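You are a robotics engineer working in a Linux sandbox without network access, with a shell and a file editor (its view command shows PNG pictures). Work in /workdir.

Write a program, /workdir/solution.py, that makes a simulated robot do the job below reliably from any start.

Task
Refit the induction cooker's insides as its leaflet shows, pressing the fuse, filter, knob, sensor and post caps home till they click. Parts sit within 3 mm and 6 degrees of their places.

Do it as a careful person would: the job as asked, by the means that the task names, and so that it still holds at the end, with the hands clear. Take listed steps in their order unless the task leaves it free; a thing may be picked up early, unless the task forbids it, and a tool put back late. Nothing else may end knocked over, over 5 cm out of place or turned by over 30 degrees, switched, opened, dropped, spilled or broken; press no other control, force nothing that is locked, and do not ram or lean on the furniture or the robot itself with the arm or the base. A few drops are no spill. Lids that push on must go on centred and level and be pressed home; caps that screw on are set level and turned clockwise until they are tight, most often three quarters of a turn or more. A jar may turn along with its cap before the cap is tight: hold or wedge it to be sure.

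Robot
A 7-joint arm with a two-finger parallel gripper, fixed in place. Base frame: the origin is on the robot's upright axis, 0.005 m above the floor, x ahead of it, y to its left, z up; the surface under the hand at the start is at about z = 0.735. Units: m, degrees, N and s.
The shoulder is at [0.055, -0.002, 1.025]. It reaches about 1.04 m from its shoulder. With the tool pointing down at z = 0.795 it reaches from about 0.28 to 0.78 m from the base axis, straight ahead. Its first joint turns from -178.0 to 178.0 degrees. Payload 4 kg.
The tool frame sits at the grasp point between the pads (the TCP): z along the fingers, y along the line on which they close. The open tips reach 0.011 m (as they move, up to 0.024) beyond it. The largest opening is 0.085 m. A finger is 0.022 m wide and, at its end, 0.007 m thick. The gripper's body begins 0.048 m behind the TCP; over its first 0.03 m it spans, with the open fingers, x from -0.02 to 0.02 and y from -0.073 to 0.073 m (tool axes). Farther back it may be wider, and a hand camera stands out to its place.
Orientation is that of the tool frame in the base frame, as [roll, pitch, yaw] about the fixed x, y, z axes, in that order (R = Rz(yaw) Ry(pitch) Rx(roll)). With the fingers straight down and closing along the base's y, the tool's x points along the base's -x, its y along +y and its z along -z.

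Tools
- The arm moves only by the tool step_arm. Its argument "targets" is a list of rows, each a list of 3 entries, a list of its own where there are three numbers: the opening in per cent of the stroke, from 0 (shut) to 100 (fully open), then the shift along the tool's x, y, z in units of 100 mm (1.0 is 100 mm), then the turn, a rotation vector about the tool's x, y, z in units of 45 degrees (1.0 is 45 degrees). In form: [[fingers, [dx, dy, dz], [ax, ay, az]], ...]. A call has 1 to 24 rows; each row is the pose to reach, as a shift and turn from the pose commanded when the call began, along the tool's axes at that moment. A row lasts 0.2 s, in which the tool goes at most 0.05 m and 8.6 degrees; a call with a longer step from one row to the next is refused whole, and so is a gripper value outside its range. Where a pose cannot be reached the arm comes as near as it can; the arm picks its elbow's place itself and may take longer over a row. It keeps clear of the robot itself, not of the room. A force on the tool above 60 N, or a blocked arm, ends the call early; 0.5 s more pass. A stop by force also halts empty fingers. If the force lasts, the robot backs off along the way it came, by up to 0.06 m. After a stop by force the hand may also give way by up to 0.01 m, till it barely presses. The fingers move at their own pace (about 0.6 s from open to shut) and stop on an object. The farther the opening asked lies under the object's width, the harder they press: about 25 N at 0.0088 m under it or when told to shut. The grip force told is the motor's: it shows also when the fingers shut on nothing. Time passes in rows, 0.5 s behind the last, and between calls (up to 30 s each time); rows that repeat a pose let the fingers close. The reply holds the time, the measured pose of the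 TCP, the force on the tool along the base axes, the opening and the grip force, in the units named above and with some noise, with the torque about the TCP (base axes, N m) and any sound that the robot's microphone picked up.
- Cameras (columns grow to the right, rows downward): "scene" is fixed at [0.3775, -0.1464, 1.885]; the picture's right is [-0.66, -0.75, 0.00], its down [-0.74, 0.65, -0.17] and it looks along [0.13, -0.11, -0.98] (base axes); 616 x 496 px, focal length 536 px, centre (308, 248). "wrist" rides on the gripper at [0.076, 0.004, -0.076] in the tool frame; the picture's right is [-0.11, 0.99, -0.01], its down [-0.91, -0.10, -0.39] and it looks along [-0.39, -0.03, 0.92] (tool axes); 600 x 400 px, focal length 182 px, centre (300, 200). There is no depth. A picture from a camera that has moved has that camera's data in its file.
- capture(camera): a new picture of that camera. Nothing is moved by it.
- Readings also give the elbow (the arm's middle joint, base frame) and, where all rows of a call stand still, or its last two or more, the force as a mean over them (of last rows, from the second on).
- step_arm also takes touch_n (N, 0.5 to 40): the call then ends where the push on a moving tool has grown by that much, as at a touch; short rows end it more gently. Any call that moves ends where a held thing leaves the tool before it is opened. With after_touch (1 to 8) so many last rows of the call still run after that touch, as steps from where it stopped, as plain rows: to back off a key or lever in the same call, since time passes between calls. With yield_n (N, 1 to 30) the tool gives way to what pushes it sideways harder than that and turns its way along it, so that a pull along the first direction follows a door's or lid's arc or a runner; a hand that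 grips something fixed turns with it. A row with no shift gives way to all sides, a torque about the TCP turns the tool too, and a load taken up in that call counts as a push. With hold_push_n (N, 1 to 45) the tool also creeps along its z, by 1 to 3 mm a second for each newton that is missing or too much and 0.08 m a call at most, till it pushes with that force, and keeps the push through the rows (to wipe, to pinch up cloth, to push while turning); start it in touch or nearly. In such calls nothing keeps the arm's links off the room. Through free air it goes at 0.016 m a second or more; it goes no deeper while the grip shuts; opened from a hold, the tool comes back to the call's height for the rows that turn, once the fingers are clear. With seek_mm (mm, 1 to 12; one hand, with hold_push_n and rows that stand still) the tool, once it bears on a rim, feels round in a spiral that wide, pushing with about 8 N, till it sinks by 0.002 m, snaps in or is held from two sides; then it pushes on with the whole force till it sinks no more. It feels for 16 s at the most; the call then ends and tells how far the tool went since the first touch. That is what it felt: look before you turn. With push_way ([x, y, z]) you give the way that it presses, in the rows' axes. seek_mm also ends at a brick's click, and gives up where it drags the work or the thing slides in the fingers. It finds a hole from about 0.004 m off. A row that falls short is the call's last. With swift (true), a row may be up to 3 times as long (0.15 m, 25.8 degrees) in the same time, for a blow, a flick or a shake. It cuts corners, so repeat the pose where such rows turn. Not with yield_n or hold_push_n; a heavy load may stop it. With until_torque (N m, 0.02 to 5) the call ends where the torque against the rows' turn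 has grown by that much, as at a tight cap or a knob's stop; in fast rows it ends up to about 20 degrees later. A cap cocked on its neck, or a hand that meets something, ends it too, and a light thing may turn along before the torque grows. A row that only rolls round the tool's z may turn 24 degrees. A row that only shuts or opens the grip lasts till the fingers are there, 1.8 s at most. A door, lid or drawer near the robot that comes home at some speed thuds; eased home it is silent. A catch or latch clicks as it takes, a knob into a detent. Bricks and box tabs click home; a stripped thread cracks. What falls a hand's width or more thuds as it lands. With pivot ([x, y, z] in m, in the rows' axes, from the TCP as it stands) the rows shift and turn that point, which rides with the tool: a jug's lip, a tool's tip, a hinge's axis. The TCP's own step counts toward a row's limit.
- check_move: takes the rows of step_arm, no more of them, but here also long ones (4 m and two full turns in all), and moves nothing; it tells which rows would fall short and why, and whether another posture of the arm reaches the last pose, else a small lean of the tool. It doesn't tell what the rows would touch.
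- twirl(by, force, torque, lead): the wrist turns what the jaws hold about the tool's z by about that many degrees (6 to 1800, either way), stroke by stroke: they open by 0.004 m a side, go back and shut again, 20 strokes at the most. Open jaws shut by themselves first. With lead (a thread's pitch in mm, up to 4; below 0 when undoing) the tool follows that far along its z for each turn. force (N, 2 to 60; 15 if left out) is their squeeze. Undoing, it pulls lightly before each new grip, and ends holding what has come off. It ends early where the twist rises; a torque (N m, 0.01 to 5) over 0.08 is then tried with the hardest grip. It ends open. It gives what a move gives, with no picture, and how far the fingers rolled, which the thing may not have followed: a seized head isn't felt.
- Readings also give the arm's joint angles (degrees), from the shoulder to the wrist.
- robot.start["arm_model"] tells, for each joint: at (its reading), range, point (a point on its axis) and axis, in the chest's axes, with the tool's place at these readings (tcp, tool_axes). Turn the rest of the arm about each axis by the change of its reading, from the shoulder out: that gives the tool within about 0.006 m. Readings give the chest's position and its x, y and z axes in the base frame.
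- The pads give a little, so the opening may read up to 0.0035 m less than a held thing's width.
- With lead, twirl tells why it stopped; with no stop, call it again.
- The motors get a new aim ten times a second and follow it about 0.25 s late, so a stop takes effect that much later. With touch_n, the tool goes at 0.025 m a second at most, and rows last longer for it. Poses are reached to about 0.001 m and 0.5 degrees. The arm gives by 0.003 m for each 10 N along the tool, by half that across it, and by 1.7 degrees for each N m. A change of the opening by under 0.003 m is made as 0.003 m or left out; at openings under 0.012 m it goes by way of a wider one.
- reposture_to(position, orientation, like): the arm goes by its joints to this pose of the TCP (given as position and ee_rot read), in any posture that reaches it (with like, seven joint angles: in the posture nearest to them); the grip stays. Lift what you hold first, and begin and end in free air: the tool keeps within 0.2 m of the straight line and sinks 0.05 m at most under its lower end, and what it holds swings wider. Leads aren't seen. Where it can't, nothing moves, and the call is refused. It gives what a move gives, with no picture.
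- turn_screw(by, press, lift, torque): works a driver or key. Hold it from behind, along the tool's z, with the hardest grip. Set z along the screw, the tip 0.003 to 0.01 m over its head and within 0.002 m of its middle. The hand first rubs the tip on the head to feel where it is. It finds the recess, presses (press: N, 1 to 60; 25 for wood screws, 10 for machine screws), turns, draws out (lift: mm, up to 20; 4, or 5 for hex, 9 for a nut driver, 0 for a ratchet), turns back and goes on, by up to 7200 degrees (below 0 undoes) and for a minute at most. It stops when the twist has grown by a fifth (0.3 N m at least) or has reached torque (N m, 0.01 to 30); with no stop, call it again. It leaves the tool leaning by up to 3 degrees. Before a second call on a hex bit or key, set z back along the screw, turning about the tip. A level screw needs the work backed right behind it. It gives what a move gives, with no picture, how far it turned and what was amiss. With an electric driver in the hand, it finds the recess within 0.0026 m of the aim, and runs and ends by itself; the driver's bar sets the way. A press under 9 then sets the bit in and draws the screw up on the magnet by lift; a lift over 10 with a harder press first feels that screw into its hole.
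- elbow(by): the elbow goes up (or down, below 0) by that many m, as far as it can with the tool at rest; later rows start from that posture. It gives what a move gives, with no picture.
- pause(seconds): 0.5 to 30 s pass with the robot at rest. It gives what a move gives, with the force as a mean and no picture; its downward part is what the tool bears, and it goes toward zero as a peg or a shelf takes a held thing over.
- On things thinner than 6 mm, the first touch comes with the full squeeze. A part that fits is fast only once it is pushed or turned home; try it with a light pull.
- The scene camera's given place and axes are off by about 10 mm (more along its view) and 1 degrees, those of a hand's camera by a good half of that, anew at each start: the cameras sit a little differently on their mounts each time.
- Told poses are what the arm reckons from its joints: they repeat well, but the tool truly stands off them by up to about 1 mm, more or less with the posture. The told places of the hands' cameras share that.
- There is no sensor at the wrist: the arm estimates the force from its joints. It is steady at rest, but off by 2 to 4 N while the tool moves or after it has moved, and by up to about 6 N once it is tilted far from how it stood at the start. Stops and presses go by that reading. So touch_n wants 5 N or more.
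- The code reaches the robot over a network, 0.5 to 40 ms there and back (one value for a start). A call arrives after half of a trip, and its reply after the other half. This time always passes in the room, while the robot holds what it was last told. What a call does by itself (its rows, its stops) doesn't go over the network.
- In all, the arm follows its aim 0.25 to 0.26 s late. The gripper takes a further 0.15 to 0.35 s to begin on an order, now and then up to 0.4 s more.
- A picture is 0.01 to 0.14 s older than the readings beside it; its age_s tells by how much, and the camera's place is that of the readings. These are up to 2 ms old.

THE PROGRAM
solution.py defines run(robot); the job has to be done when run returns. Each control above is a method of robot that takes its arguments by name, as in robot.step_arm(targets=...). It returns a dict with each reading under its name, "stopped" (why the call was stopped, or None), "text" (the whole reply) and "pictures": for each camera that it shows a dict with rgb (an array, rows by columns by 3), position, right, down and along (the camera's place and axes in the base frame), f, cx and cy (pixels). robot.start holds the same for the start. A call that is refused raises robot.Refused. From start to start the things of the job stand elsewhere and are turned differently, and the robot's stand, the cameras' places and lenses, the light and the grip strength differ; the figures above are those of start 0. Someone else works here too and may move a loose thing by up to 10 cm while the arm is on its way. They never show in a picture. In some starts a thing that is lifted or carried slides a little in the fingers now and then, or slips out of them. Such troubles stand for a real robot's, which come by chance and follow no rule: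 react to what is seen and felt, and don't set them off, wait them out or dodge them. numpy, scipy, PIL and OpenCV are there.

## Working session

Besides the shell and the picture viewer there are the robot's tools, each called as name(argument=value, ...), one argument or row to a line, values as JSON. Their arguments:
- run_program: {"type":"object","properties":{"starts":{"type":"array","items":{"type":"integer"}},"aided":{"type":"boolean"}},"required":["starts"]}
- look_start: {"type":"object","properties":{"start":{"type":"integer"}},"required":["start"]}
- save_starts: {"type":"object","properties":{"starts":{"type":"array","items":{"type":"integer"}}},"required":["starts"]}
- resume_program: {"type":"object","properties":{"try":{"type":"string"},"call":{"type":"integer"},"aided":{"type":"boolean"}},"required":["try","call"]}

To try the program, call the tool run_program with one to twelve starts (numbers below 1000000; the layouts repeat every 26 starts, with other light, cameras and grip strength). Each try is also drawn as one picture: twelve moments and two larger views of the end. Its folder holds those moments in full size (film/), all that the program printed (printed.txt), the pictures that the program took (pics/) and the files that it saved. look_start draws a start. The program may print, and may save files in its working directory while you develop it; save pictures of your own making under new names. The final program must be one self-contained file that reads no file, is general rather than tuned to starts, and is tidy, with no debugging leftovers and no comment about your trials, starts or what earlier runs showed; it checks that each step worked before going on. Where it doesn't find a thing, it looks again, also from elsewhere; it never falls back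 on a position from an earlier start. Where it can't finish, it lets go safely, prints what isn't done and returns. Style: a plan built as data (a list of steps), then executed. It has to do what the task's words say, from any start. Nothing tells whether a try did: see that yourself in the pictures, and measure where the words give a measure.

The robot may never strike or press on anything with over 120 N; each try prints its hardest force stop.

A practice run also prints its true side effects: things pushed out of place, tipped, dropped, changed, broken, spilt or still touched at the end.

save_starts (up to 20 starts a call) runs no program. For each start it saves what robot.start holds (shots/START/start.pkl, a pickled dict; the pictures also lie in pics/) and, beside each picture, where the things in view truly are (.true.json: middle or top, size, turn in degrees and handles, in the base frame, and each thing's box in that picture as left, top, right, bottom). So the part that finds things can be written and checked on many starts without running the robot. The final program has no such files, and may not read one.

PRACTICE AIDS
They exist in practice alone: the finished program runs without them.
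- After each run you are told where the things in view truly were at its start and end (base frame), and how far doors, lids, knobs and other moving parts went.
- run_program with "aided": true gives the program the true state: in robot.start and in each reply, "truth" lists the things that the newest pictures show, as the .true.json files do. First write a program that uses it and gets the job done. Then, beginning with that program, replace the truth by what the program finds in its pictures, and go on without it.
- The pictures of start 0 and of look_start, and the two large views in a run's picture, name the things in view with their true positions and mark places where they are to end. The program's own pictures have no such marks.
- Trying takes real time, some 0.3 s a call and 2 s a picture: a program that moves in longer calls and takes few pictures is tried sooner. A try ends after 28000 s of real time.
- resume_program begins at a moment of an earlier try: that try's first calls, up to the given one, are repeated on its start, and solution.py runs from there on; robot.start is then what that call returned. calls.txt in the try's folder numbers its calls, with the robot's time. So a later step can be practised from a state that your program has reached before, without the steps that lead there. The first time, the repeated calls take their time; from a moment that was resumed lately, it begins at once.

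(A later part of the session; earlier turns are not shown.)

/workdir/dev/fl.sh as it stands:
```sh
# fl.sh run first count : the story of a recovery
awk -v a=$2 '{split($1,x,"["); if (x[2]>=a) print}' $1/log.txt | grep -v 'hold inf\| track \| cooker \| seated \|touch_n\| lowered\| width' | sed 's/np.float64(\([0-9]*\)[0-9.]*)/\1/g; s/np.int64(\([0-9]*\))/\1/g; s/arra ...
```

run_program(
  starts=[20173,26005,26032,26059,26086,26114,26141,26168,26195,26223,26250,26277],
)

```text
start 20173: the program ran to its end; ended at 952 s after 643 calls; force stops 0; side effects: none; picture: runs/062_start20173/film.png
truly, at the start (base frame, m): cooker chassis middle [0.525, -0.475, 0.78], turned -139.0 degrees; power board middle [0.81, -0.369, 0.763], turned -138.0 degrees; heat sink middle [0.657, -0.316, 0.762], turned -124.0 degrees; cooling fan middle [0.714, -0.081, 0.758], turned 136.0 degrees; display board middle [0.62, -0.167, 0.758], turned -133.0 degrees; induction coil middle [0.362, -0.697, 0.758], turned 24.0 degrees; blue sleeve middle [0.167, -0.66, 0.763], turned 122.0 degrees; blue sleeve middle [0.333, -0.41, 0.763], turned 124.0 degrees; blue sleeve middle [0.256, -0.631, 0.763], turned -156.0 degrees; ceramic fuse middle [0.692, -0.199, 0.762], turned 128.0 degrees; mains filter middle [0.767, -0.193, 0.761], turned -95.0 degrees; red dial knob middle [0.502, -0.197, 0.756], turned -13.0 degrees; heat sensor middle [0.242, -0.492, 0.758], turned 131.0 degrees; green post cap middle [0.298, -0.457, 0.756], turned 142.0 degrees; green post cap middle [0.174, -0.611, 0.756], turned -36.0 degrees; green post cap middle [0.261, -0.547, 0.756], turned -113.0 degrees
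truly, at the end (base frame, m): cooker chassis middle [0.525, -0.475, 0.78], turned -139.0 degrees; power board middle [0.587, -0.546, 0.778], turned -139.0 degrees; heat sink middle [0.64, -0.524, 0.779], turned -139.0 degrees; cooling fan middle [0.545, -0.407, 0.766], turned 41.0 degrees; display board middle [0.441, -0.38, 0.773], turned -139.0 degrees; induction coil middle [0.522, -0.473, 0.807], turned -139.0 degrees; blue sleeve middle [0.468, -0.409, 0.783], turned 133.0 degrees; ceramic fuse middle [0.529, -0.574, 0.776], turned 41.0 degrees; mains filter middle [0.455, -0.486, 0.77], turned -139.0 degrees; red dial knob middle [0.405, -0.413, 0.781], turned -122.0 degrees; heat sensor middle [0.531, -0.483, 0.818], turned 148.0 degrees; green post cap middle [0.62, -0.44, 0.812], turned 155.0 degrees; green post cap middle [0.476, -0.565, 0.812], turned -52.0 degrees; green post cap middle [0.467, -0.409, 0.812], turned -78.0 degrees
All parts are fitted.

start 26005: the program ran to its end; ended at 932 s after 639 calls; force stops 0; side effects: none; picture: runs/062_start26005/film.png
truly, at the start (base frame, m): cooker chassis middle [0.614, -0.203, 0.77], turned 172.0 degrees; power board middle [0.721, 0.132, 0.753], turned 86.0 degrees; heat sink middle [0.574, 0.025, 0.752], turned 167.0 degrees; cooling fan middle [0.51, 0.273, 0.748], turned -126.0 degrees; display board middle [0.477, 0.097, 0.749], turned -104.0 degrees; induction coil middle [0.662, -0.614, 0.748], turned 49.0 degrees; blue sleeve middle [0.537, 0.085, 0.754], turned -44.0 degrees; blue sleeve middle [0.491, -0.482, 0.754], turned -54.0 degrees; blue sleeve middle [0.453, -0.292, 0.754], turned -112.0 degrees; ceramic fuse middle [0.576, 0.15, 0.752], turned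 85.0 degrees; mains filter middle [0.789, -0.18, 0.752], turned -8.0 degrees; red dial knob middle [0.821, -0.023, 0.747], turned -78.0 degrees; heat sensor middle [0.426, -0.553, 0.748], turned 76.0 degrees; green post cap middle [0.446, -0.075, 0.747], turned 170.0 degrees; green post cap middle [0.432, -0.136, 0.747], turned 126.0 degrees; green post cap middle [0.525, -0.423, 0.747], turned 164.0 degrees
truly, at the end (base frame, m): cooker chassis middle [0.614, -0.203, 0.77], turned 172.0 degrees; power board middle [0.601, -0.292, 0.768], turned 172.0 degrees; heat sink middle [0.649, -0.314, 0.769], turned 172.0 degrees; cooling fan middle [0.675, -0.176, 0.757], turned 172.0 degrees; display board middle [0.63, -0.085, 0.763], turned 172.0 degrees; induction coil middle [0.614, -0.2, 0.795], turned 172.0 degrees; blue sleeve middle [0.625, -0.122, 0.772], turned -17.0 degrees; blue sleeve middle [0.52, -0.224, 0.772], turned -123.0 degrees; ceramic fuse middle [0.545, -0.267, 0.765], turned 172.0 degrees; mains filter middle [0.563, -0.16, 0.76], turned -8.0 degrees; red dial knob middle [0.584, -0.079, 0.771], turned -85.0 degrees; heat sensor middle [0.612, -0.213, 0.806], turned 113.0 degrees; green post cap middle [0.521, -0.224, 0.799], turned -179.0 degrees; green post cap middle [0.625, -0.121, 0.799], turned 69.0 degrees; green post cap middle [0.698, -0.249, 0.799], turned -174.0 degrees
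All parts are fitted.

start 26032: the program ran to its end; ended at 844 s after 598 calls; force stops 0; side effects: none; picture: runs/062_start26032/film.png
truly, at the start (base frame, m): cooker chassis middle [0.419, -0.402, 0.762], turned -143.0 degrees; power board middle [0.797, -0.276, 0.746], turned -155.0 degrees; heat sink middle [0.571, -0.241, 0.744], turned 24.0 degrees; cooling fan middle [0.507, -0.184, 0.741], turned -110.0 degrees; display board middle [0.467, -0.074, 0.741], turned -135.0 degrees; induction coil middle [0.31, -0.652, 0.741], turned -149.0 degrees; blue sleeve middle [0.15, -0.454, 0.746], turned -128.0 degrees; blue sleeve middle [0.149, -0.729, 0.746], turned -68.0 degrees; blue sleeve middle [0.078, -0.508, 0.746], turned -105.0 degrees; ceramic fuse middle [0.708, -0.199, 0.745], turned 149.0 degrees; mains filter middle [0.646, -0.124, 0.744], turned -146.0 degrees; red dial knob middle [0.305, -0.247, 0.739], turned 14.0 degrees; heat sensor middle [0.624, -0.327, 0.741], turned 50.0 degrees; green post cap middle [0.139, -0.509, 0.739], turned -118.0 degrees; green post cap middle [0.359, -0.17, 0.739], turned -13.0 degrees; green post cap middle [0.07, -0.475, 0.739], turned 146.0 degrees
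truly, at the end (base frame, m): cooker chassis middle [0.42, -0.402, 0.762], turned -143.0 degrees; power board middle [0.474, -0.475, 0.76], turned -144.0 degrees; heat sink middle [0.525, -0.458, 0.762], turned 36.0 degrees; cooling fan middle [0.444, -0.339, 0.749], turned -143.0 degrees; display board middle [0.348, -0.304, 0.756], turned -143.0 degrees; induction coil middle [0.418, -0.399, 0.788], turned -144.0 degrees; blue sleeve middle [0.513, -0.374, 0.765], turned -94.0 degrees; blue sleeve middle [0.37, -0.335, 0.765], turned -23.0 degrees; blue sleeve middle [0.367, -0.483, 0.765], turned -71.0 degrees; ceramic fuse middle [0.416, -0.497, 0.758], turned 36.0 degrees; mains filter middle [0.353, -0.406, 0.752], turned 37.0 degrees; red dial knob middle [0.31, -0.331, 0.763], turned 129.0 degrees; heat sensor middle [0.426, -0.41, 0.799], turned 40.0 degrees; green post cap middle [0.37, -0.334, 0.792], turned -96.0 degrees; green post cap middle [0.513, -0.375, 0.792], turned 54.0 degrees; green post cap middle [0.367, -0.483, 0.792], turned 126.0 degrees
All parts are fitted.

start 26059: the program ran to its end; ended at 851 s after 603 calls; force stops 0; side effects: none; picture: runs/062_start26059/film.png
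truly, at the start (base frame, m): cooker chassis middle [0.351, -0.427, 0.774], turned -144.0 degrees; power board middle [0.672, -0.292, 0.758], turned -128.0 degrees; heat sink middle [0.54, -0.159, 0.757], turned -118.0 degrees; cooling fan middle [0.564, -0.011, 0.753], turned 172.0 degrees; display board middle [0.424, -0.142, 0.754], turned -121.0 degrees; induction coil middle [0.281, -0.807, 0.753], turned -131.0 degrees; blue sleeve middle [0.194, -0.549, 0.758], turned -45.0 degrees; blue sleeve middle [0.541, -0.559, 0.758], turned 13.0 degrees; blue sleeve middle [0.147, -0.51, 0.758], turned -124.0 degrees; ceramic fuse middle [0.457, -0.251, 0.757], turned 66.0 degrees; mains filter middle [0.643, -0.15, 0.756], turned 9.0 degrees; red dial knob middle [0.341, -0.2, 0.752], turned -154.0 degrees; heat sensor middle [0.396, -0.649, 0.753], turned -103.0 degrees; green post cap middle [0.147, -0.587, 0.752], turned -135.0 degrees; green post cap middle [0.093, -0.645, 0.752], turned -75.0 degrees; green post cap middle [0.243, -0.556, 0.752], turned 134.0 degrees
truly, at the end (base frame, m): cooker chassis middle [0.351, -0.427, 0.774], turned -144.0 degrees; power board middle [0.403, -0.497, 0.772], turned -144.0 degrees; heat sink middle [0.452, -0.481, 0.773], turned -144.0 degrees; cooling fan middle [0.375, -0.367, 0.761], turned 127.0 degrees; display board middle [0.282, -0.333, 0.768], turned -144.0 degrees; induction coil middle [0.349, -0.425, 0.799], turned -144.0 degrees; blue sleeve middle [0.304, -0.363, 0.776], turned -29.0 degrees; blue sleeve middle [0.3, -0.506, 0.776], turned -118.0 degrees; ceramic fuse middle [0.347, -0.519, 0.77], turned 36.0 degrees; mains filter middle [0.286, -0.432, 0.764], turned -144.0 degrees; red dial knob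 middle [0.246, -0.36, 0.775], turned -56.0 degrees; heat sensor middle [0.357, -0.435, 0.809], turned -68.0 degrees; green post cap middle [0.303, -0.363, 0.803], turned -114.0 degrees; green post cap middle [0.3, -0.505, 0.803], turned -123.0 degrees; green post cap middle [0.441, -0.402, 0.803], turned -148.0 degrees
All parts are fitted.

start 26086: the program ran to its end; ended at 937 s after 649 calls; force stops 0; side effects: none; picture: runs/062_start26086/film.png
truly, at the start (base frame, m): cooker chassis middle [0.435, -0.447, 0.767], turned -141.0 degrees; power board middle [0.78, -0.318, 0.749], turned 69.0 degrees; heat sink middle [0.661, -0.272, 0.748], turned 45.0 degrees; cooling fan middle [0.686, -0.108, 0.744], turned 127.0 degrees; display board middle [0.544, -0.164, 0.744], turned -137.0 degrees; induction coil middle [0.277, -0.652, 0.744], turned -150.0 degrees; blue sleeve middle [0.659, -0.478, 0.749], turned -76.0 degrees; blue sleeve middle [0.261, -0.487, 0.749], turned 91.0 degrees; blue sleeve middle [0.584, -0.261, 0.749], turned -80.0 degrees; ceramic fuse middle [0.626, -0.19, 0.748], turned 92.0 degrees; mains filter middle [0.768, -0.165, 0.747], turned -159.0 degrees; red dial knob middle [0.095, -0.646, 0.742], turned 35.0 degrees; heat sensor middle [0.14, -0.582, 0.744], turned -41.0 degrees; green post cap middle [0.2, -0.538, 0.742], turned -92.0 degrees; green post cap middle [0.22, -0.462, 0.742], turned 75.0 degrees; green post cap middle [0.143, -0.522, 0.742], turned 78.0 degrees
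truly, at the end (base frame, m): cooker chassis middle [0.435, -0.447, 0.767], turned -141.0 degrees; power board middle [0.496, -0.52, 0.764], turned -141.0 degrees; heat sink middle [0.548, -0.499, 0.766], turned 40.0 degrees; cooling fan middle [0.458, -0.38, 0.752], turned 130.0 degrees; display board middle [0.355, -0.349, 0.76], turned -141.0 degrees; induction coil middle [0.433, -0.444, 0.794], turned -141.0 degrees; blue sleeve middle [0.384, -0.534, 0.769], turned -127.0 degrees; blue sleeve middle [0.379, -0.379, 0.769], turned 161.0 degrees; ceramic fuse middle [0.437, -0.546, 0.762], turned 39.0 degrees; mains filter middle [0.365, -0.455, 0.756], turned 39.0 degrees; red dial knob middle [0.318, -0.38, 0.767], turned -25.0 degrees; heat sensor middle [0.442, -0.455, 0.805], turned -7.0 degrees; green post cap middle [0.532, -0.414, 0.798], turned -14.0 degrees; green post cap middle [0.38, -0.379, 0.798], turned 100.0 degrees; green post cap middle [0.385, -0.535, 0.798], turned 57.0 degrees
All parts are fitted.

start 26114: the program ran to its end; ended at 959 s after 651 calls; force stops 0; side effects: none; picture: runs/062_start26114/film.png
truly, at the start (base frame, m): cooker chassis middle [0.552, -0.47, 0.764], turned -157.0 degrees; power board middle [0.884, -0.257, 0.748], turned 140.0 degrees; heat sink middle [0.762, -0.077, 0.747], turned 161.0 degrees; cooling fan middle [0.664, -0.294, 0.743], turned -92.0 degrees; display board middle [0.6, -0.123, 0.744], turned -128.0 degrees; induction coil middle [0.369, -0.725, 0.743], turned 36.0 degrees; blue sleeve middle [0.344, -0.531, 0.748], turned -83.0 degrees; blue sleeve middle [0.23, -0.577, 0.748], turned 25.0 degrees; blue sleeve middle [0.247, -0.526, 0.748], turned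 -39.0 degrees; ceramic fuse middle [0.656, -0.171, 0.747], turned 7.0 degrees; mains filter middle [0.385, -0.319, 0.746], turned -140.0 degrees; red dial knob middle [0.612, -0.247, 0.742], turned 128.0 degrees; heat sensor middle [0.167, -0.702, 0.743], turned -146.0 degrees; green post cap middle [0.73, -0.168, 0.742], turned -69.0 degrees; green post cap middle [0.222, -0.506, 0.742], turned -115.0 degrees; green post cap middle [0.2, -0.72, 0.742], turned -105.0 degrees
truly, at the end (base frame, m): cooker chassis middle [0.552, -0.47, 0.764], turned -157.0 degrees; power board middle [0.586, -0.551, 0.762], turned -157.0 degrees; heat sink middle [0.639, -0.545, 0.763], turned 23.0 degrees; cooling fan middle [0.588, -0.416, 0.751], turned -157.0 degrees; display board middle [0.506, -0.363, 0.758], turned -157.0 degrees; induction coil middle [0.55, -0.466, 0.789], turned -157.0 degrees; blue sleeve middle [0.484, -0.535, 0.766], turned -75.0 degrees; blue sleeve middle [0.52, -0.395, 0.766], turned 65.0 degrees; ceramic fuse middle [0.527, -0.559, 0.76], turned -157.0 degrees; mains filter middle [0.488, -0.459, 0.754], turned -157.0 degrees; red dial knob middle [0.464, -0.381, 0.765], turned 173.0 degrees; heat sensor middle [0.555, -0.478, 0.799], turned -123.0 degrees; green post cap middle [0.52, -0.395, 0.793], turned -104.0 degrees; green post cap middle [0.646, -0.465, 0.793], turned -58.0 degrees; green post cap middle [0.484, -0.535, 0.793], turned -39.0 degrees
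Mishap: the power board does not lie as it was seen.
All parts are fitted.

start 26141: the program ran to its end; ended at 857 s after 593 calls; force stops 0; side effects: none; picture: runs/062_start26141/film.png
truly, at the start (base frame, m): cooker chassis middle [0.404, -0.424, 0.759], turned -128.0 degrees; power board middle [0.84, -0.427, 0.744], turned 116.0 degrees; heat sink middle [0.602, -0.212, 0.743], turned -119.0 degrees; cooling fan middle [0.656, -0.075, 0.74], turned 5.0 degrees; display board middle [0.449, -0.16, 0.74], turned -141.0 degrees; induction coil middle [0.291, -0.643, 0.74], turned -145.0 degrees; blue sleeve middle [0.237, -0.344, 0.744], turned -100.0 degrees; blue sleeve middle [0.362, -0.219, 0.744], turned 146.0 degrees; blue sleeve middle [0.021, -0.722, 0.744], turned 44.0 degrees; ceramic fuse middle [0.665, -0.294, 0.743], turned 106.0 degrees; mains filter middle [0.591, -0.346, 0.742], turned -140.0 degrees; red dial knob middle [0.667, -0.411, 0.738], turned 0.0 degrees; heat sensor middle [0.088, -0.625, 0.74], turned 2.0 degrees; green post cap middle [0.029, -0.559, 0.738], turned 33.0 degrees; green post cap middle [0.152, -0.407, 0.738], turned -169.0 degrees; green post cap middle [0.11, -0.518, 0.738], turned 45.0 degrees
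truly, at the end (base frame, m): cooker chassis middle [0.404, -0.424, 0.759], turned -128.0 degrees; power board middle [0.471, -0.475, 0.757], turned -128.0 degrees; heat sink middle [0.511, -0.447, 0.759], turned 53.0 degrees; cooling fan middle [0.41, -0.363, 0.747], turned -38.0 degrees; display board middle [0.317, -0.357, 0.753], turned -128.0 degrees; induction coil middle [0.402, -0.422, 0.783], turned -127.0 degrees; blue sleeve middle [0.343, -0.377, 0.761], turned -95.0 degrees; blue sleeve middle [0.379, -0.509, 0.761], turned 135.0 degrees; blue sleeve middle [0.48, -0.378, 0.761], turned 100.0 degrees; mains filter middle [0.346, -0.445, 0.75], turned 52.0 degrees; red dial knob middle [0.291, -0.39, 0.76], turned -86.0 degrees; heat sensor middle [0.412, -0.43, 0.793], turned 40.0 degrees; green post cap middle [0.48, -0.377, 0.787], turned 157.0 degrees; green post cap middle [0.344, -0.377, 0.787], turned -146.0 degrees; green post cap middle [0.378, -0.509, 0.787], turned 20.0 degrees
All parts are fitted.

start 26168: the program ran to its end; ended at 836 s after 412 calls; force stops 0; side effects: wc board on the floor; picture: runs/062_start26168/film.png
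truly, at the start (base frame, m): cooker chassis middle [0.441, -0.421, 0.763], turned -124.0 degrees; power board middle [0.762, -0.303, 0.746], turned -146.0 degrees; heat sink middle [0.659, -0.25, 0.744], turned 46.0 degrees; cooling fan middle [0.711, -0.098, 0.741], turned 127.0 degrees; display board middle [0.453, -0.128, 0.741], turned -141.0 degrees; induction coil middle [0.26, -0.778, 0.741], turned -166.0 degrees; blue sleeve middle [0.514, -0.626, 0.746], turned -26.0 degrees; blue sleeve middle [0.228, -0.542, 0.746], turned -71.0 degrees; blue sleeve middle [0.209, -0.574, 0.746], turned -106.0 degrees; ceramic fuse middle [0.562, -0.227, 0.745], turned -143.0 degrees; mains filter middle [0.126, -0.685, 0.744], turned 138.0 degrees; red dial knob middle [0.491, -0.259, 0.739], turned 31.0 degrees; heat sensor middle [0.067, -0.651, 0.741], turned -99.0 degrees; green post cap middle [0.128, -0.606, 0.739], turned -130.0 degrees; green post cap middle [0.245, -0.36, 0.739], turned -127.0 degrees; green post cap middle [0.549, -0.126, 0.739], turned 47.0 degrees
truly, at the end (base frame, m): cooker chassis middle [0.459, -0.431, 0.763], turned -129.0 degrees; power board middle [0.269, 0.752, 0.006], turned 87.0 degrees; heat sink middle [0.659, -0.25, 0.744], turned 46.0 degrees; cooling fan middle [0.711, -0.098, 0.741], turned 127.0 degrees; display board middle [0.453, -0.128, 0.741], turned -141.0 degrees; induction coil middle [0.26, -0.778, 0.741], turned -166.0 degrees; blue sleeve middle [0.514, -0.626, 0.746], turned -26.0 degrees; blue sleeve middle [0.228, -0.542, 0.746], turned -71.0 degrees; blue sleeve middle [0.209, -0.574, 0.746], turned -106.0 degrees; ceramic fuse middle [0.562, -0.227, 0.745], turned -143.0 degrees; mains filter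 middle [0.126, -0.685, 0.744], turned 138.0 degrees; red dial knob middle [0.491, -0.259, 0.739], turned 31.0 degrees; heat sensor middle [0.067, -0.651, 0.741], turned -99.0 degrees; green post cap middle [0.128, -0.606, 0.739], turned -130.0 degrees; green post cap middle [0.245, -0.36, 0.739], turned -127.0 degrees; green post cap middle [0.549, -0.126, 0.739], turned 47.0 degrees
Mishap: something is in the way.
Mishap: the hand cannot get at the power board.
Mishap: the power board is not where it was seen.
ness
    seen = cv2.remap(self.unexplained, u / depth, v / depth, cv2.INTER_LINEAR)
cv2.error: OpenCV(4.12.0) /io/opencv/modules/imgproc/src/imgwarp.cpp:1713: error: (-215:Assertion failed) dst.cols < SHRT_MAX && dst.rows < SHRT_MAX && src.cols < SHRT_MAX && src.rows < SHRT_MAX in function 'remap'

start 26195: the program ran to its end; ended at 954 s after 669 calls; force stops 0; side effects: none; picture: runs/062_start26195/film.png
truly, at the start (base frame, m): cooker chassis middle [0.475, -0.442, 0.775], turned -133.0 degrees; power board middle [0.657, -0.297, 0.76], turned -121.0 degrees; heat sink middle [0.562, -0.239, 0.758], turned -126.0 degrees; cooling fan middle [0.512, -0.146, 0.755], turned -101.0 degrees; display board middle [0.401, -0.174, 0.756], turned -122.0 degrees; induction coil middle [0.235, -0.797, 0.755], turned -52.0 degrees; blue sleeve middle [0.359, -0.292, 0.76], turned -163.0 degrees; blue sleeve middle [0.18, -0.547, 0.76], turned -18.0 degrees; blue sleeve middle [0.334, -0.588, 0.76], turned -169.0 degrees; ceramic fuse middle [0.121, -0.547, 0.759], turned 148.0 degrees; mains filter middle [0.26, -0.364, 0.758], turned -180.0 degrees; red dial knob middle [0.546, 0.009, 0.754], turned -163.0 degrees; heat sensor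 middle [0.18, -0.447, 0.755], turned 17.0 degrees; green post cap middle [0.093, -0.62, 0.754], turned 3.0 degrees; green post cap middle [0.628, -0.175, 0.754], turned -32.0 degrees; green post cap middle [0.215, -0.619, 0.754], turned 109.0 degrees
truly, at the end (base frame, m): cooker chassis middle [0.475, -0.442, 0.775], turned -133.0 degrees; power board middle [0.536, -0.499, 0.773], turned -133.0 degrees; heat sink middle [0.58, -0.474, 0.774], turned -133.0 degrees; cooling fan middle [0.486, -0.38, 0.763], turned -133.0 degrees; display board middle [0.394, -0.365, 0.769], turned -133.0 degrees; induction coil middle [0.473, -0.439, 0.799], turned -133.0 degrees; blue sleeve middle [0.419, -0.388, 0.777], turned 25.0 degrees; blue sleeve middle [0.441, -0.524, 0.777], turned -166.0 degrees; ceramic fuse middle [0.488, -0.529, 0.771], turned 47.0 degrees; mains filter middle [0.415, -0.457, 0.766], turned 47.0 degrees; red dial knob middle [0.365, -0.396, 0.776], turned 74.0 degrees; heat sensor middle [0.482, -0.448, 0.808], turned 53.0 degrees; green post cap middle [0.44, -0.524, 0.803], turned -1.0 degrees; green post cap middle [0.419, -0.389, 0.803], turned -73.0 degrees; green post cap middle [0.555, -0.402, 0.803], turned -148.0 degrees; fuse rest middle [0.121, -0.547, 0.753], turned -31.0 degrees
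Mishap: the knob does not lie as it was seen.
Mishap: the post cap does not lie as it was seen.
All parts are fitted.

start 26223: the program ran to its end; ended at 1036 s after 687 calls; force stops 0; side effects: none; picture: runs/062_start26223/film.png
truly, at the start (base frame, m): cooker chassis middle [0.426, -0.539, 0.78], turned -151.0 degrees; power board middle [0.662, -0.422, 0.763], turned -164.0 degrees; heat sink middle [0.638, -0.335, 0.762], turned 9.0 degrees; cooling fan middle [0.717, -0.292, 0.758], turned 20.0 degrees; display board middle [0.449, -0.246, 0.758], turned -130.0 degrees; induction coil middle [0.206, -0.759, 0.758], turned -128.0 degrees; blue sleeve middle [0.088, -0.677, 0.763], turned -63.0 degrees; blue sleeve middle [0.246, -0.433, 0.763], turned -65.0 degrees; blue sleeve middle [-0.025, -0.669, 0.763], turned -82.0 degrees; ceramic fuse middle [0.658, -0.187, 0.762], turned -146.0 degrees; mains filter middle [0.165, -0.63, 0.761], turned -19.0 degrees; red dial knob middle [0.314, -0.376, 0.756], turned 13.0 degrees; heat sensor middle [0.498, -0.324, 0.758], turned 39.0 degrees; green post cap middle [0.082, -0.601, 0.756], turned -137.0 degrees; green post cap middle [0.124, -0.543, 0.756], turned 5.0 degrees; green post cap middle [0.042, -0.666, 0.756], turned -114.0 degrees
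truly, at the end (base frame, m): cooker chassis middle [0.426, -0.539, 0.78], turned -150.0 degrees; power board middle [0.471, -0.618, 0.778], turned -150.0 degrees; heat sink middle [0.526, -0.608, 0.779], turned 29.0 degrees; cooling fan middle [0.459, -0.478, 0.766], turned -60.0 degrees; display board middle [0.365, -0.431, 0.773], turned -150.0 degrees; induction coil middle [0.424, -0.536, 0.806], turned -150.0 degrees; blue sleeve middle [0.362, -0.614, 0.782], turned -62.0 degrees; blue sleeve middle [0.384, -0.464, 0.782], turned -53.0 degrees; ceramic fuse middle [0.41, -0.634, 0.775], turned 30.0 degrees; mains filter middle [0.358, -0.535, 0.77], turned -150.0 degrees; red dial knob middle [0.324, -0.455, 0.781], turned 103.0 degrees; heat sensor middle [0.431, -0.547, 0.817], turned 15.0 degrees; green post cap middle [0.524, -0.523, 0.81], turned -68.0 degrees; green post cap middle [0.363, -0.614, 0.81], turned -35.0 degrees; green post cap middle [0.384, -0.465, 0.81], turned -84.0 degrees
Mishap: the power board has slid in the fingers.
Mishap: the heat sink does not lie as it was seen.
All parts are fitted.

start 26250: the program ran to its end; ended at 878 s after 627 calls; force stops 0; side effects: none; picture: runs/062_start26250/film.png
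truly, at the start (base frame, m): cooker chassis middle [0.376, -0.448, 0.774], turned -127.0 degrees; power board middle [0.588, -0.299, 0.758], turned -28.0 degrees; heat sink middle [0.617, -0.204, 0.757], turned -176.0 degrees; cooling fan middle [0.578, -0.04, 0.753], turned -34.0 degrees; display board middle [0.436, -0.219, 0.754], turned -143.0 degrees; induction coil middle [0.262, -0.664, 0.753], turned -142.0 degrees; blue sleeve middle [0.128, -0.489, 0.758], turned 41.0 degrees; blue sleeve middle [0.174, -0.584, 0.758], turned 92.0 degrees; blue sleeve middle [0.248, -0.314, 0.758], turned -4.0 degrees; ceramic fuse middle [0.639, -0.129, 0.757], turned 162.0 degrees; mains filter middle [0.075, -0.575, 0.756], turned -173.0 degrees; red dial knob middle [0.15, -0.543, 0.752], turned -128.0 degrees; heat sensor middle [0.206, -0.535, 0.753], turned -115.0 degrees; green post cap middle [0.161, -0.751, 0.752], turned 42.0 degrees; green post cap middle [0.681, -0.194, 0.752], turned -46.0 degrees; green post cap middle [0.318, -0.235, 0.752], turned 112.0 degrees
truly, at the end (base frame, m): cooker chassis middle [0.376, -0.448, 0.774], turned -127.0 degrees; power board middle [0.445, -0.499, 0.772], turned -127.0 degrees; heat sink middle [0.487, -0.469, 0.773], turned 53.0 degrees; cooling fan middle [0.38, -0.384, 0.761], turned -37.0 degrees; display board middle [0.284, -0.378, 0.768], turned -127.0 degrees; induction coil middle [0.373, -0.446, 0.799], turned -127.0 degrees; blue sleeve middle [0.312, -0.4, 0.776], turned 51.0 degrees; blue sleeve middle [0.35, -0.536, 0.776], turned 104.0 degrees; ceramic fuse middle [0.398, -0.535, 0.77], turned 53.0 degrees; mains filter middle [0.316, -0.47, 0.764], turned -127.0 degrees; red dial knob middle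 [0.258, -0.413, 0.775], turned -179.0 degrees; heat sensor middle [0.383, -0.453, 0.808], turned -108.0 degrees; green post cap middle [0.312, -0.4, 0.802], turned 58.0 degrees; green post cap middle [0.35, -0.536, 0.802], turned -143.0 degrees; green post cap middle [0.454, -0.398, 0.802], turned 177.0 degrees
Mishap: the heat sink does not lie as it was seen.
All parts are fitted.

start 26277: the program ran to its end; ended at 2448 s after 1300 calls; force stops 0; side effects: none; picture: runs/062_start26277/film.png
truly, at the start (base frame, m): cooker chassis middle [0.358, -0.509, 0.764], turned -127.0 degrees; power board middle [0.702, -0.341, 0.748], turned 39.0 degrees; heat sink middle [0.634, -0.254, 0.747], turned 49.0 degrees; cooling fan middle [0.576, -0.194, 0.743], turned -117.0 degrees; display board middle [0.474, -0.193, 0.744], turned -136.0 degrees; induction coil middle [0.242, -0.816, 0.743], turned -76.0 degrees; blue sleeve middle [0.09, -0.526, 0.748], turned 145.0 degrees; blue sleeve middle [-0.007, -0.652, 0.748], turned -134.0 degrees; blue sleeve middle [0.211, -0.399, 0.748], turned 35.0 degrees; ceramic fuse middle [0.607, -0.103, 0.747], turned 113.0 degrees; mains filter middle [0.71, -0.219, 0.746], turned 17.0 degrees; red dial knob middle [0.53, -0.297, 0.742], turned -163.0 degrees; heat sensor middle [0.048, -0.616, 0.743], turned -110.0 degrees; green post cap middle [0.194, -0.651, 0.742], turned 50.0 degrees; green post cap middle [0.039, -0.658, 0.742], turned 46.0 degrees; green post cap middle [0.144, -0.545, 0.742], turned -31.0 degrees
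truly, at the end (base frame, m): cooker chassis middle [0.359, -0.509, 0.764], turned -127.0 degrees; power board middle [0.429, -0.562, 0.762], turned -127.0 degrees; heat sink middle [0.471, -0.531, 0.763], turned -127.0 degrees; cooling fan middle [0.363, -0.445, 0.751], turned -127.0 degrees; display board middle [0.265, -0.441, 0.758], turned -127.0 degrees; induction coil middle [0.356, -0.507, 0.789], turned -127.0 degrees; blue sleeve middle [0.294, -0.461, 0.766], turned -102.0 degrees; blue sleeve middle [0.437, -0.458, 0.766], turned 47.0 degrees; ceramic fuse middle [0.381, -0.598, 0.76], turned 53.0 degrees; mains filter middle [0.298, -0.532, 0.754], turned -127.0 degrees; red dial knob middle [0.239, -0.476, 0.765], turned 109.0 degrees; heat sensor middle [0.366, -0.514, 0.799], turned -86.0 degrees; green post cap middle [0.294, -0.461, 0.793], turned 92.0 degrees; green post cap middle [0.333, -0.599, 0.793], turned 171.0 degrees; green post cap middle [0.437, -0.459, 0.793], turned -80.0 degrees
Mishap: the arm was stopped on its way (stopped in row 15: the held thing left the tool; the commanded pose is now the measured one).
Mishap: the hand cannot get at the post cap.
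Mishap: the hand cannot get at the post cap.
All parts are fitted.
```

```bash
cd /workdir && cat runs/062_start26168/log.txt | sed 's/np.float64//g' | cut -c1-190 | uniq -f2 | head -120
```

```text
[3 5] rough [0.64 0.54] [ 443.24 -426.38  771.51] 1.050
[3 9] leaflet [0.41 0.49] [ 169.46 -914.56  875.71] 1.040
[22 13] calibration [-3.04 -1.3  13.38 -0.47 -0.35 -0.48] [ 441.62 -419.91  730.64] [   0.07    0.1  -124.51] 1.072 0.571
[25 15] scene lens [ 7.62 -7.4  -8.15 -0.67 -0.59 -0.96]
[25 18] leaflet [0.56 0.07] [ 536.43 -440.69  845.9 ] 0.880
[25 19] survey coil [0.9 0.6] [ 259.58 -777.72  740.07] [ 0. -0.  1.]
[25 20] survey power board [0.83 0.71] [ 761.56 -302.93  745.27] [0. 0. 1.]
[25 27] survey display board [0.8  0.82] [ 454.05 -128.24  740.82] [ 0. -0.  1.]
[25 28] survey fan [0.81 0.77] [711.5  -98.55 740.19] [-0. -0.  1.]
[25 29] survey filter [0.71 0.6 ] [ 126.3  -683.84  743.4 ] [0. 0. 1.]
[25 31] survey fuse [0.81 0.67] [ 562.27 -227.01  740.3 ] [-0. -0.  1.]
[25 37] survey heat sink [0.41 0.63] [ 659.77 -249.76  743.99] [-0.  0.  1.]
[25 37] survey knob [0.79 0.76] [ 491.75 -257.96  738.57] [-0. -0.  1.]
[25 38] survey sleeve [0.56 0.8 ] [ 229.09 -541.52  745.54] [-0. -0.  1.]
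[25 38] survey sleeve [0.55 0.79] [ 210.18 -572.91  745.54] [-0. -0.  1.]
[25 38] survey sleeve [0.59 0.7 ] [ 514.01 -624.45  745.54] [ 0. -0.  1.]
[25 39] survey post cap [0.75 0.78] [ 549.74 -126.49  738.57] [0. 0. 1.]
[25 39] survey post cap [0.8  0.72] [ 128.51 -605.12  738.57] [0. 0. 1.]
[25 39] survey post cap [0.72 0.66] [ 246.18 -358.68  738.57] [ 0. -0.  1.]
[25 39] ===== power board
[30 40] inspect [1.52 0.89 0.63] [1.07 1.22 0.06] [ 0. -0.  1.] 
[30 41] hold 68.043 1 (((55.74333369414725), (65.74333369414725), 30), array([ -24.34,  756.57,  760.81, -122.08,   25.42,  -15.93]))
[34 41] track [ 762.37 -302.02  745.39] 0.467
[37 41] track [ 762.29 -302.15  745.53] 0.401
[40 41] track [ 762.22 -302.09  745.69] 0.321
[41 41] width 55.500 55.743
[49 41] held -0.200 0.127 0.283 0.370 55.500 
[49 41] cooker [-0.41 -0.38  0.49] 0.002 0.606
[50 41]    >> step_arm {'touch_n': 10} stopped in row 24:  {}
[51 41]    >> step_arm {'touch_n': 12} stopped in row 18:  {}
[52 41]    >> step_arm {'touch_n': 14} stopped in row 6:  {}
[52 41] TROUBLE something is in the way
[57 45] aside [ -5.79 537.39 760.16 110.79 -27.59 -10.47] [ 0. -0.  1.]
[63 45]    >> step_arm {'touch_n': 8} stopped in row 22:  {}
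[64 45] lowered [-0.45 -0.11  0.24] 2.000
[71 46] cooker [ 0.02 -0.79 -0.16] -1.221 0.036 0.006
[73 46] cooker [18.89 -9.91 -0.17] -4.836 0.239 0.528
[73 46] seated [0. 0. 0.] 0.000 0.000 0.000 0.000
[77 47] cooker [ 0.13 -0.27 -0.44] 0.104 0.666
[77 47] seated [0. 0. 0.] 0.000 0.000 0.000 0.000
[87 49] inspect [1.49 0.85 0.64] [ 0.29 -0.16  0.75] [ 0. -0.  1.] 
[100 51] examine [1.41 0.88 0.53] [-0. -0.  1.] 
[100 53] hold inf 1 False
[103 56] hold 12.050 24 (((55.74333369414725), (65.74333369414725), 0), array([ -6.19, 538.8 , 757.95, -68.32,  -0.  ,  -0.12]))
[107 56] track [599.89 -70.26 745.42] 0.580
[110 56] track [599.95 -70.33 745.55] 0.570
[113 57] track [599.92 -70.36 745.65] 0.477
[114 57] width 55.500 55.743
[117 57] aside [  1.95 557.5  758.33  -1.95  -0.01  -0.16] [-0. -0.  1.]
[122 57]    >> step_arm {'touch_n': 8} stopped in row 23:  {}
[123 57] lowered [-0.08 -0.33  0.17] 0.300
[136 59] inspect [1.45 0.85 0.61] [ 0.78 -0.23  0.77] [-0.  0.  1.] 
[137 59] straighten [-45.1, 41.3, -85.9, 88.7, 41.5, 88.1, 35.8]
[150 62] examine [1.41 0.87 0.54] [-0. -0.  1.] 
[150 63] hold inf 1 False
[153 67] hold 10.267 24 (((55.74333369414725), (65.74333369414725), 0), array([  1.91, 558.23, 758.14,  -1.65,   0.03,  -0.12]))
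[157 67] track [630.81  19.52 745.6 ] 0.602
[160 67] track [630.86  19.53 745.69] 0.565
[163 67] track [630.89  19.44 745.75] 0.500
[164 67] width 55.500 55.743
[167 67] aside [  5.02 558.87 757.95  -5.02  -0.02  -0.19] [0. 0. 1.]
[172 67]    >> step_arm {'touch_n': 8} stopped in row 18:  {}
[173 67] lowered [ 0.27 -0.33  7.65] 3.200
[175 67]    >> step_arm {'touch_n': 8} stopped in row 6:  {}
[176 67] lowered [ 0.97 -0.63  7.05] -0.800
[178 67]    >> step_arm {'touch_n': 8} stopped in row 6:  {}
[179 67] lowered [ 0.57 -0.63  6.95] -0.100
[192 70] inspect [1.31 0.87 0.54] [ 0.16 -0.1   7.67] [-0.07 -0.    1.  ] 
[205 72] examine [1.27 0.87 0.5 ] [-0.07 -0.    1.  ] 
[205 74] hold inf 1 False
[208 77] hold 10.603 24 (((55.74333369414725), (65.74333369414725), 0), array([  5.03, 558.39, 764.46,  -5.05,  -0.26,  -4.15]))
[212 78] track [630.21  49.93 753.01] 0.572
[215 78] track [630.13  50.03 753.04] 0.536
[218 78] track [630.1   50.02 753.01] 0.469
[219 78] width 55.500 55.743
[222 78] aside [  6.83 551.87 757.97   8.17  -0.01   0.05] [-0. -0.  1.]
[227 78]    >> step_arm {'touch_n': 8} stopped in row 11:  {}
[228 78] lowered [ 0.35  0.34 14.23] 1.100
[230 78]    >> step_arm {'touch_n': 8} stopped in row 5:  {}
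[231 78] lowered [-0.05 -0.66 14.63] -0.100
[233 78]    >> step_arm {'touch_n': 8} stopped in row 6:  {}
[234 78] lowered [ 0.75 -0.26 14.43] 1.900
[247 80] inspect [1.42 0.84 0.58] [-1.94  0.05  0.68] [-0.  0.  1.] 
[260 83] examine [1.41 0.86 0.55] [-0. -0.  1.] 
[260 84] hold inf 1 False
[263 87] hold 10.595 24 (((55.74333369414725), (65.74333369414725), 0), array([  6.85, 549.82, 758.3 ,   8.53,   0.09,  -0.08]))
[267 88] track [618.16  70.   745.74] 0.586
[270 88] track [618.23  69.87 745.81] 0.541
[273 88] track [618.23  69.9  745.82] 0.501
[274 88] width 55.900 55.743
[277 88] aside [  8.   542.73 758.08   7.     0.    -0.01] [-0. -0.  1.]
[282 88]    >> step_arm {'touch_n': 8} stopped in row 22:  {}
[283 88] lowered [ 0.45 -0.23  0.42] 0.300
[296 91] inspect [1.43 0.84 0.59] [0.18 0.03 0.59] [-0.  0.  1.] 
[297 91] straighten [-39.3, 41.5, -86.3, 88.9, 41.5, 88.0, 36.2]
[310 93] examine [1.39 0.86 0.52] [-0. -0.  1.] 
[310 94] hold inf 1 False
[313 98] hold 10.511 24 (((55.74333369414725), (65.74333369414725), 0), array([  7.99, 543.11, 758.27,   7.3 ,   0.07,  -0.09]))
[317 98] track [610.27  79.8  745.7 ] 0.588
[320 98] track [610.18  79.69 745.74] 0.533
[323 98] track [610.2   79.58 745.79] 0.514
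[324 98] width 55.500 55.743
[327 98] aside [  7.86 553.18 758.2    7.14   0.    -0.  ] [0. 0. 1.]
[332 98]    >> step_arm {'touch_n': 8} stopped in row 22:  {}
[333 98] lowered [ 0.52 -1.07  0.4 ] 0.300
[335 98] TROUBLE the hand cannot get at the power board
[340 98] cooker [-0.38  0.03 -0.19] 0.032 0.645
[340 98] seated [0. 0. 0.] 0.000 0.000 0.000 0.000
[343 99] cooker [ 0.17 -0.19  0.15] -0.042 0.674
[343 99] seated [0. 0. 0.] 0.000 0.000 0.000 0.000
[346 99] cooker [ 0.19  0.17 -0.83] -0.058 0.608
[357 103] inspect [1.42 0.84 0.58] [ 1.47 -0.25  0.51] [-0.  0.  1.] 
[370 105] examine [1.39 0.86 0.53] [-0. -0.  1.] 
[370 106] hold inf 1 False
[373 110] hold 18.892 24 (((55.74333369414725), (65.74333369414725), 0), array([  7.82, 554.41, 758.15,   7.49,   0.17,  -0.1 ]))
[377 110] track [621.44  79.47 745.61] 0.581
[380 110] track [621.53  79.58 745.71] 0.538
[383 110] track [621.51  79.57 745.82] 0.481
[384 110] width 55.500 55.743
[387 111] aside [ 11.89 528.59 757.98 -11.89   0.     0.02] [0. 0. 1.]
```

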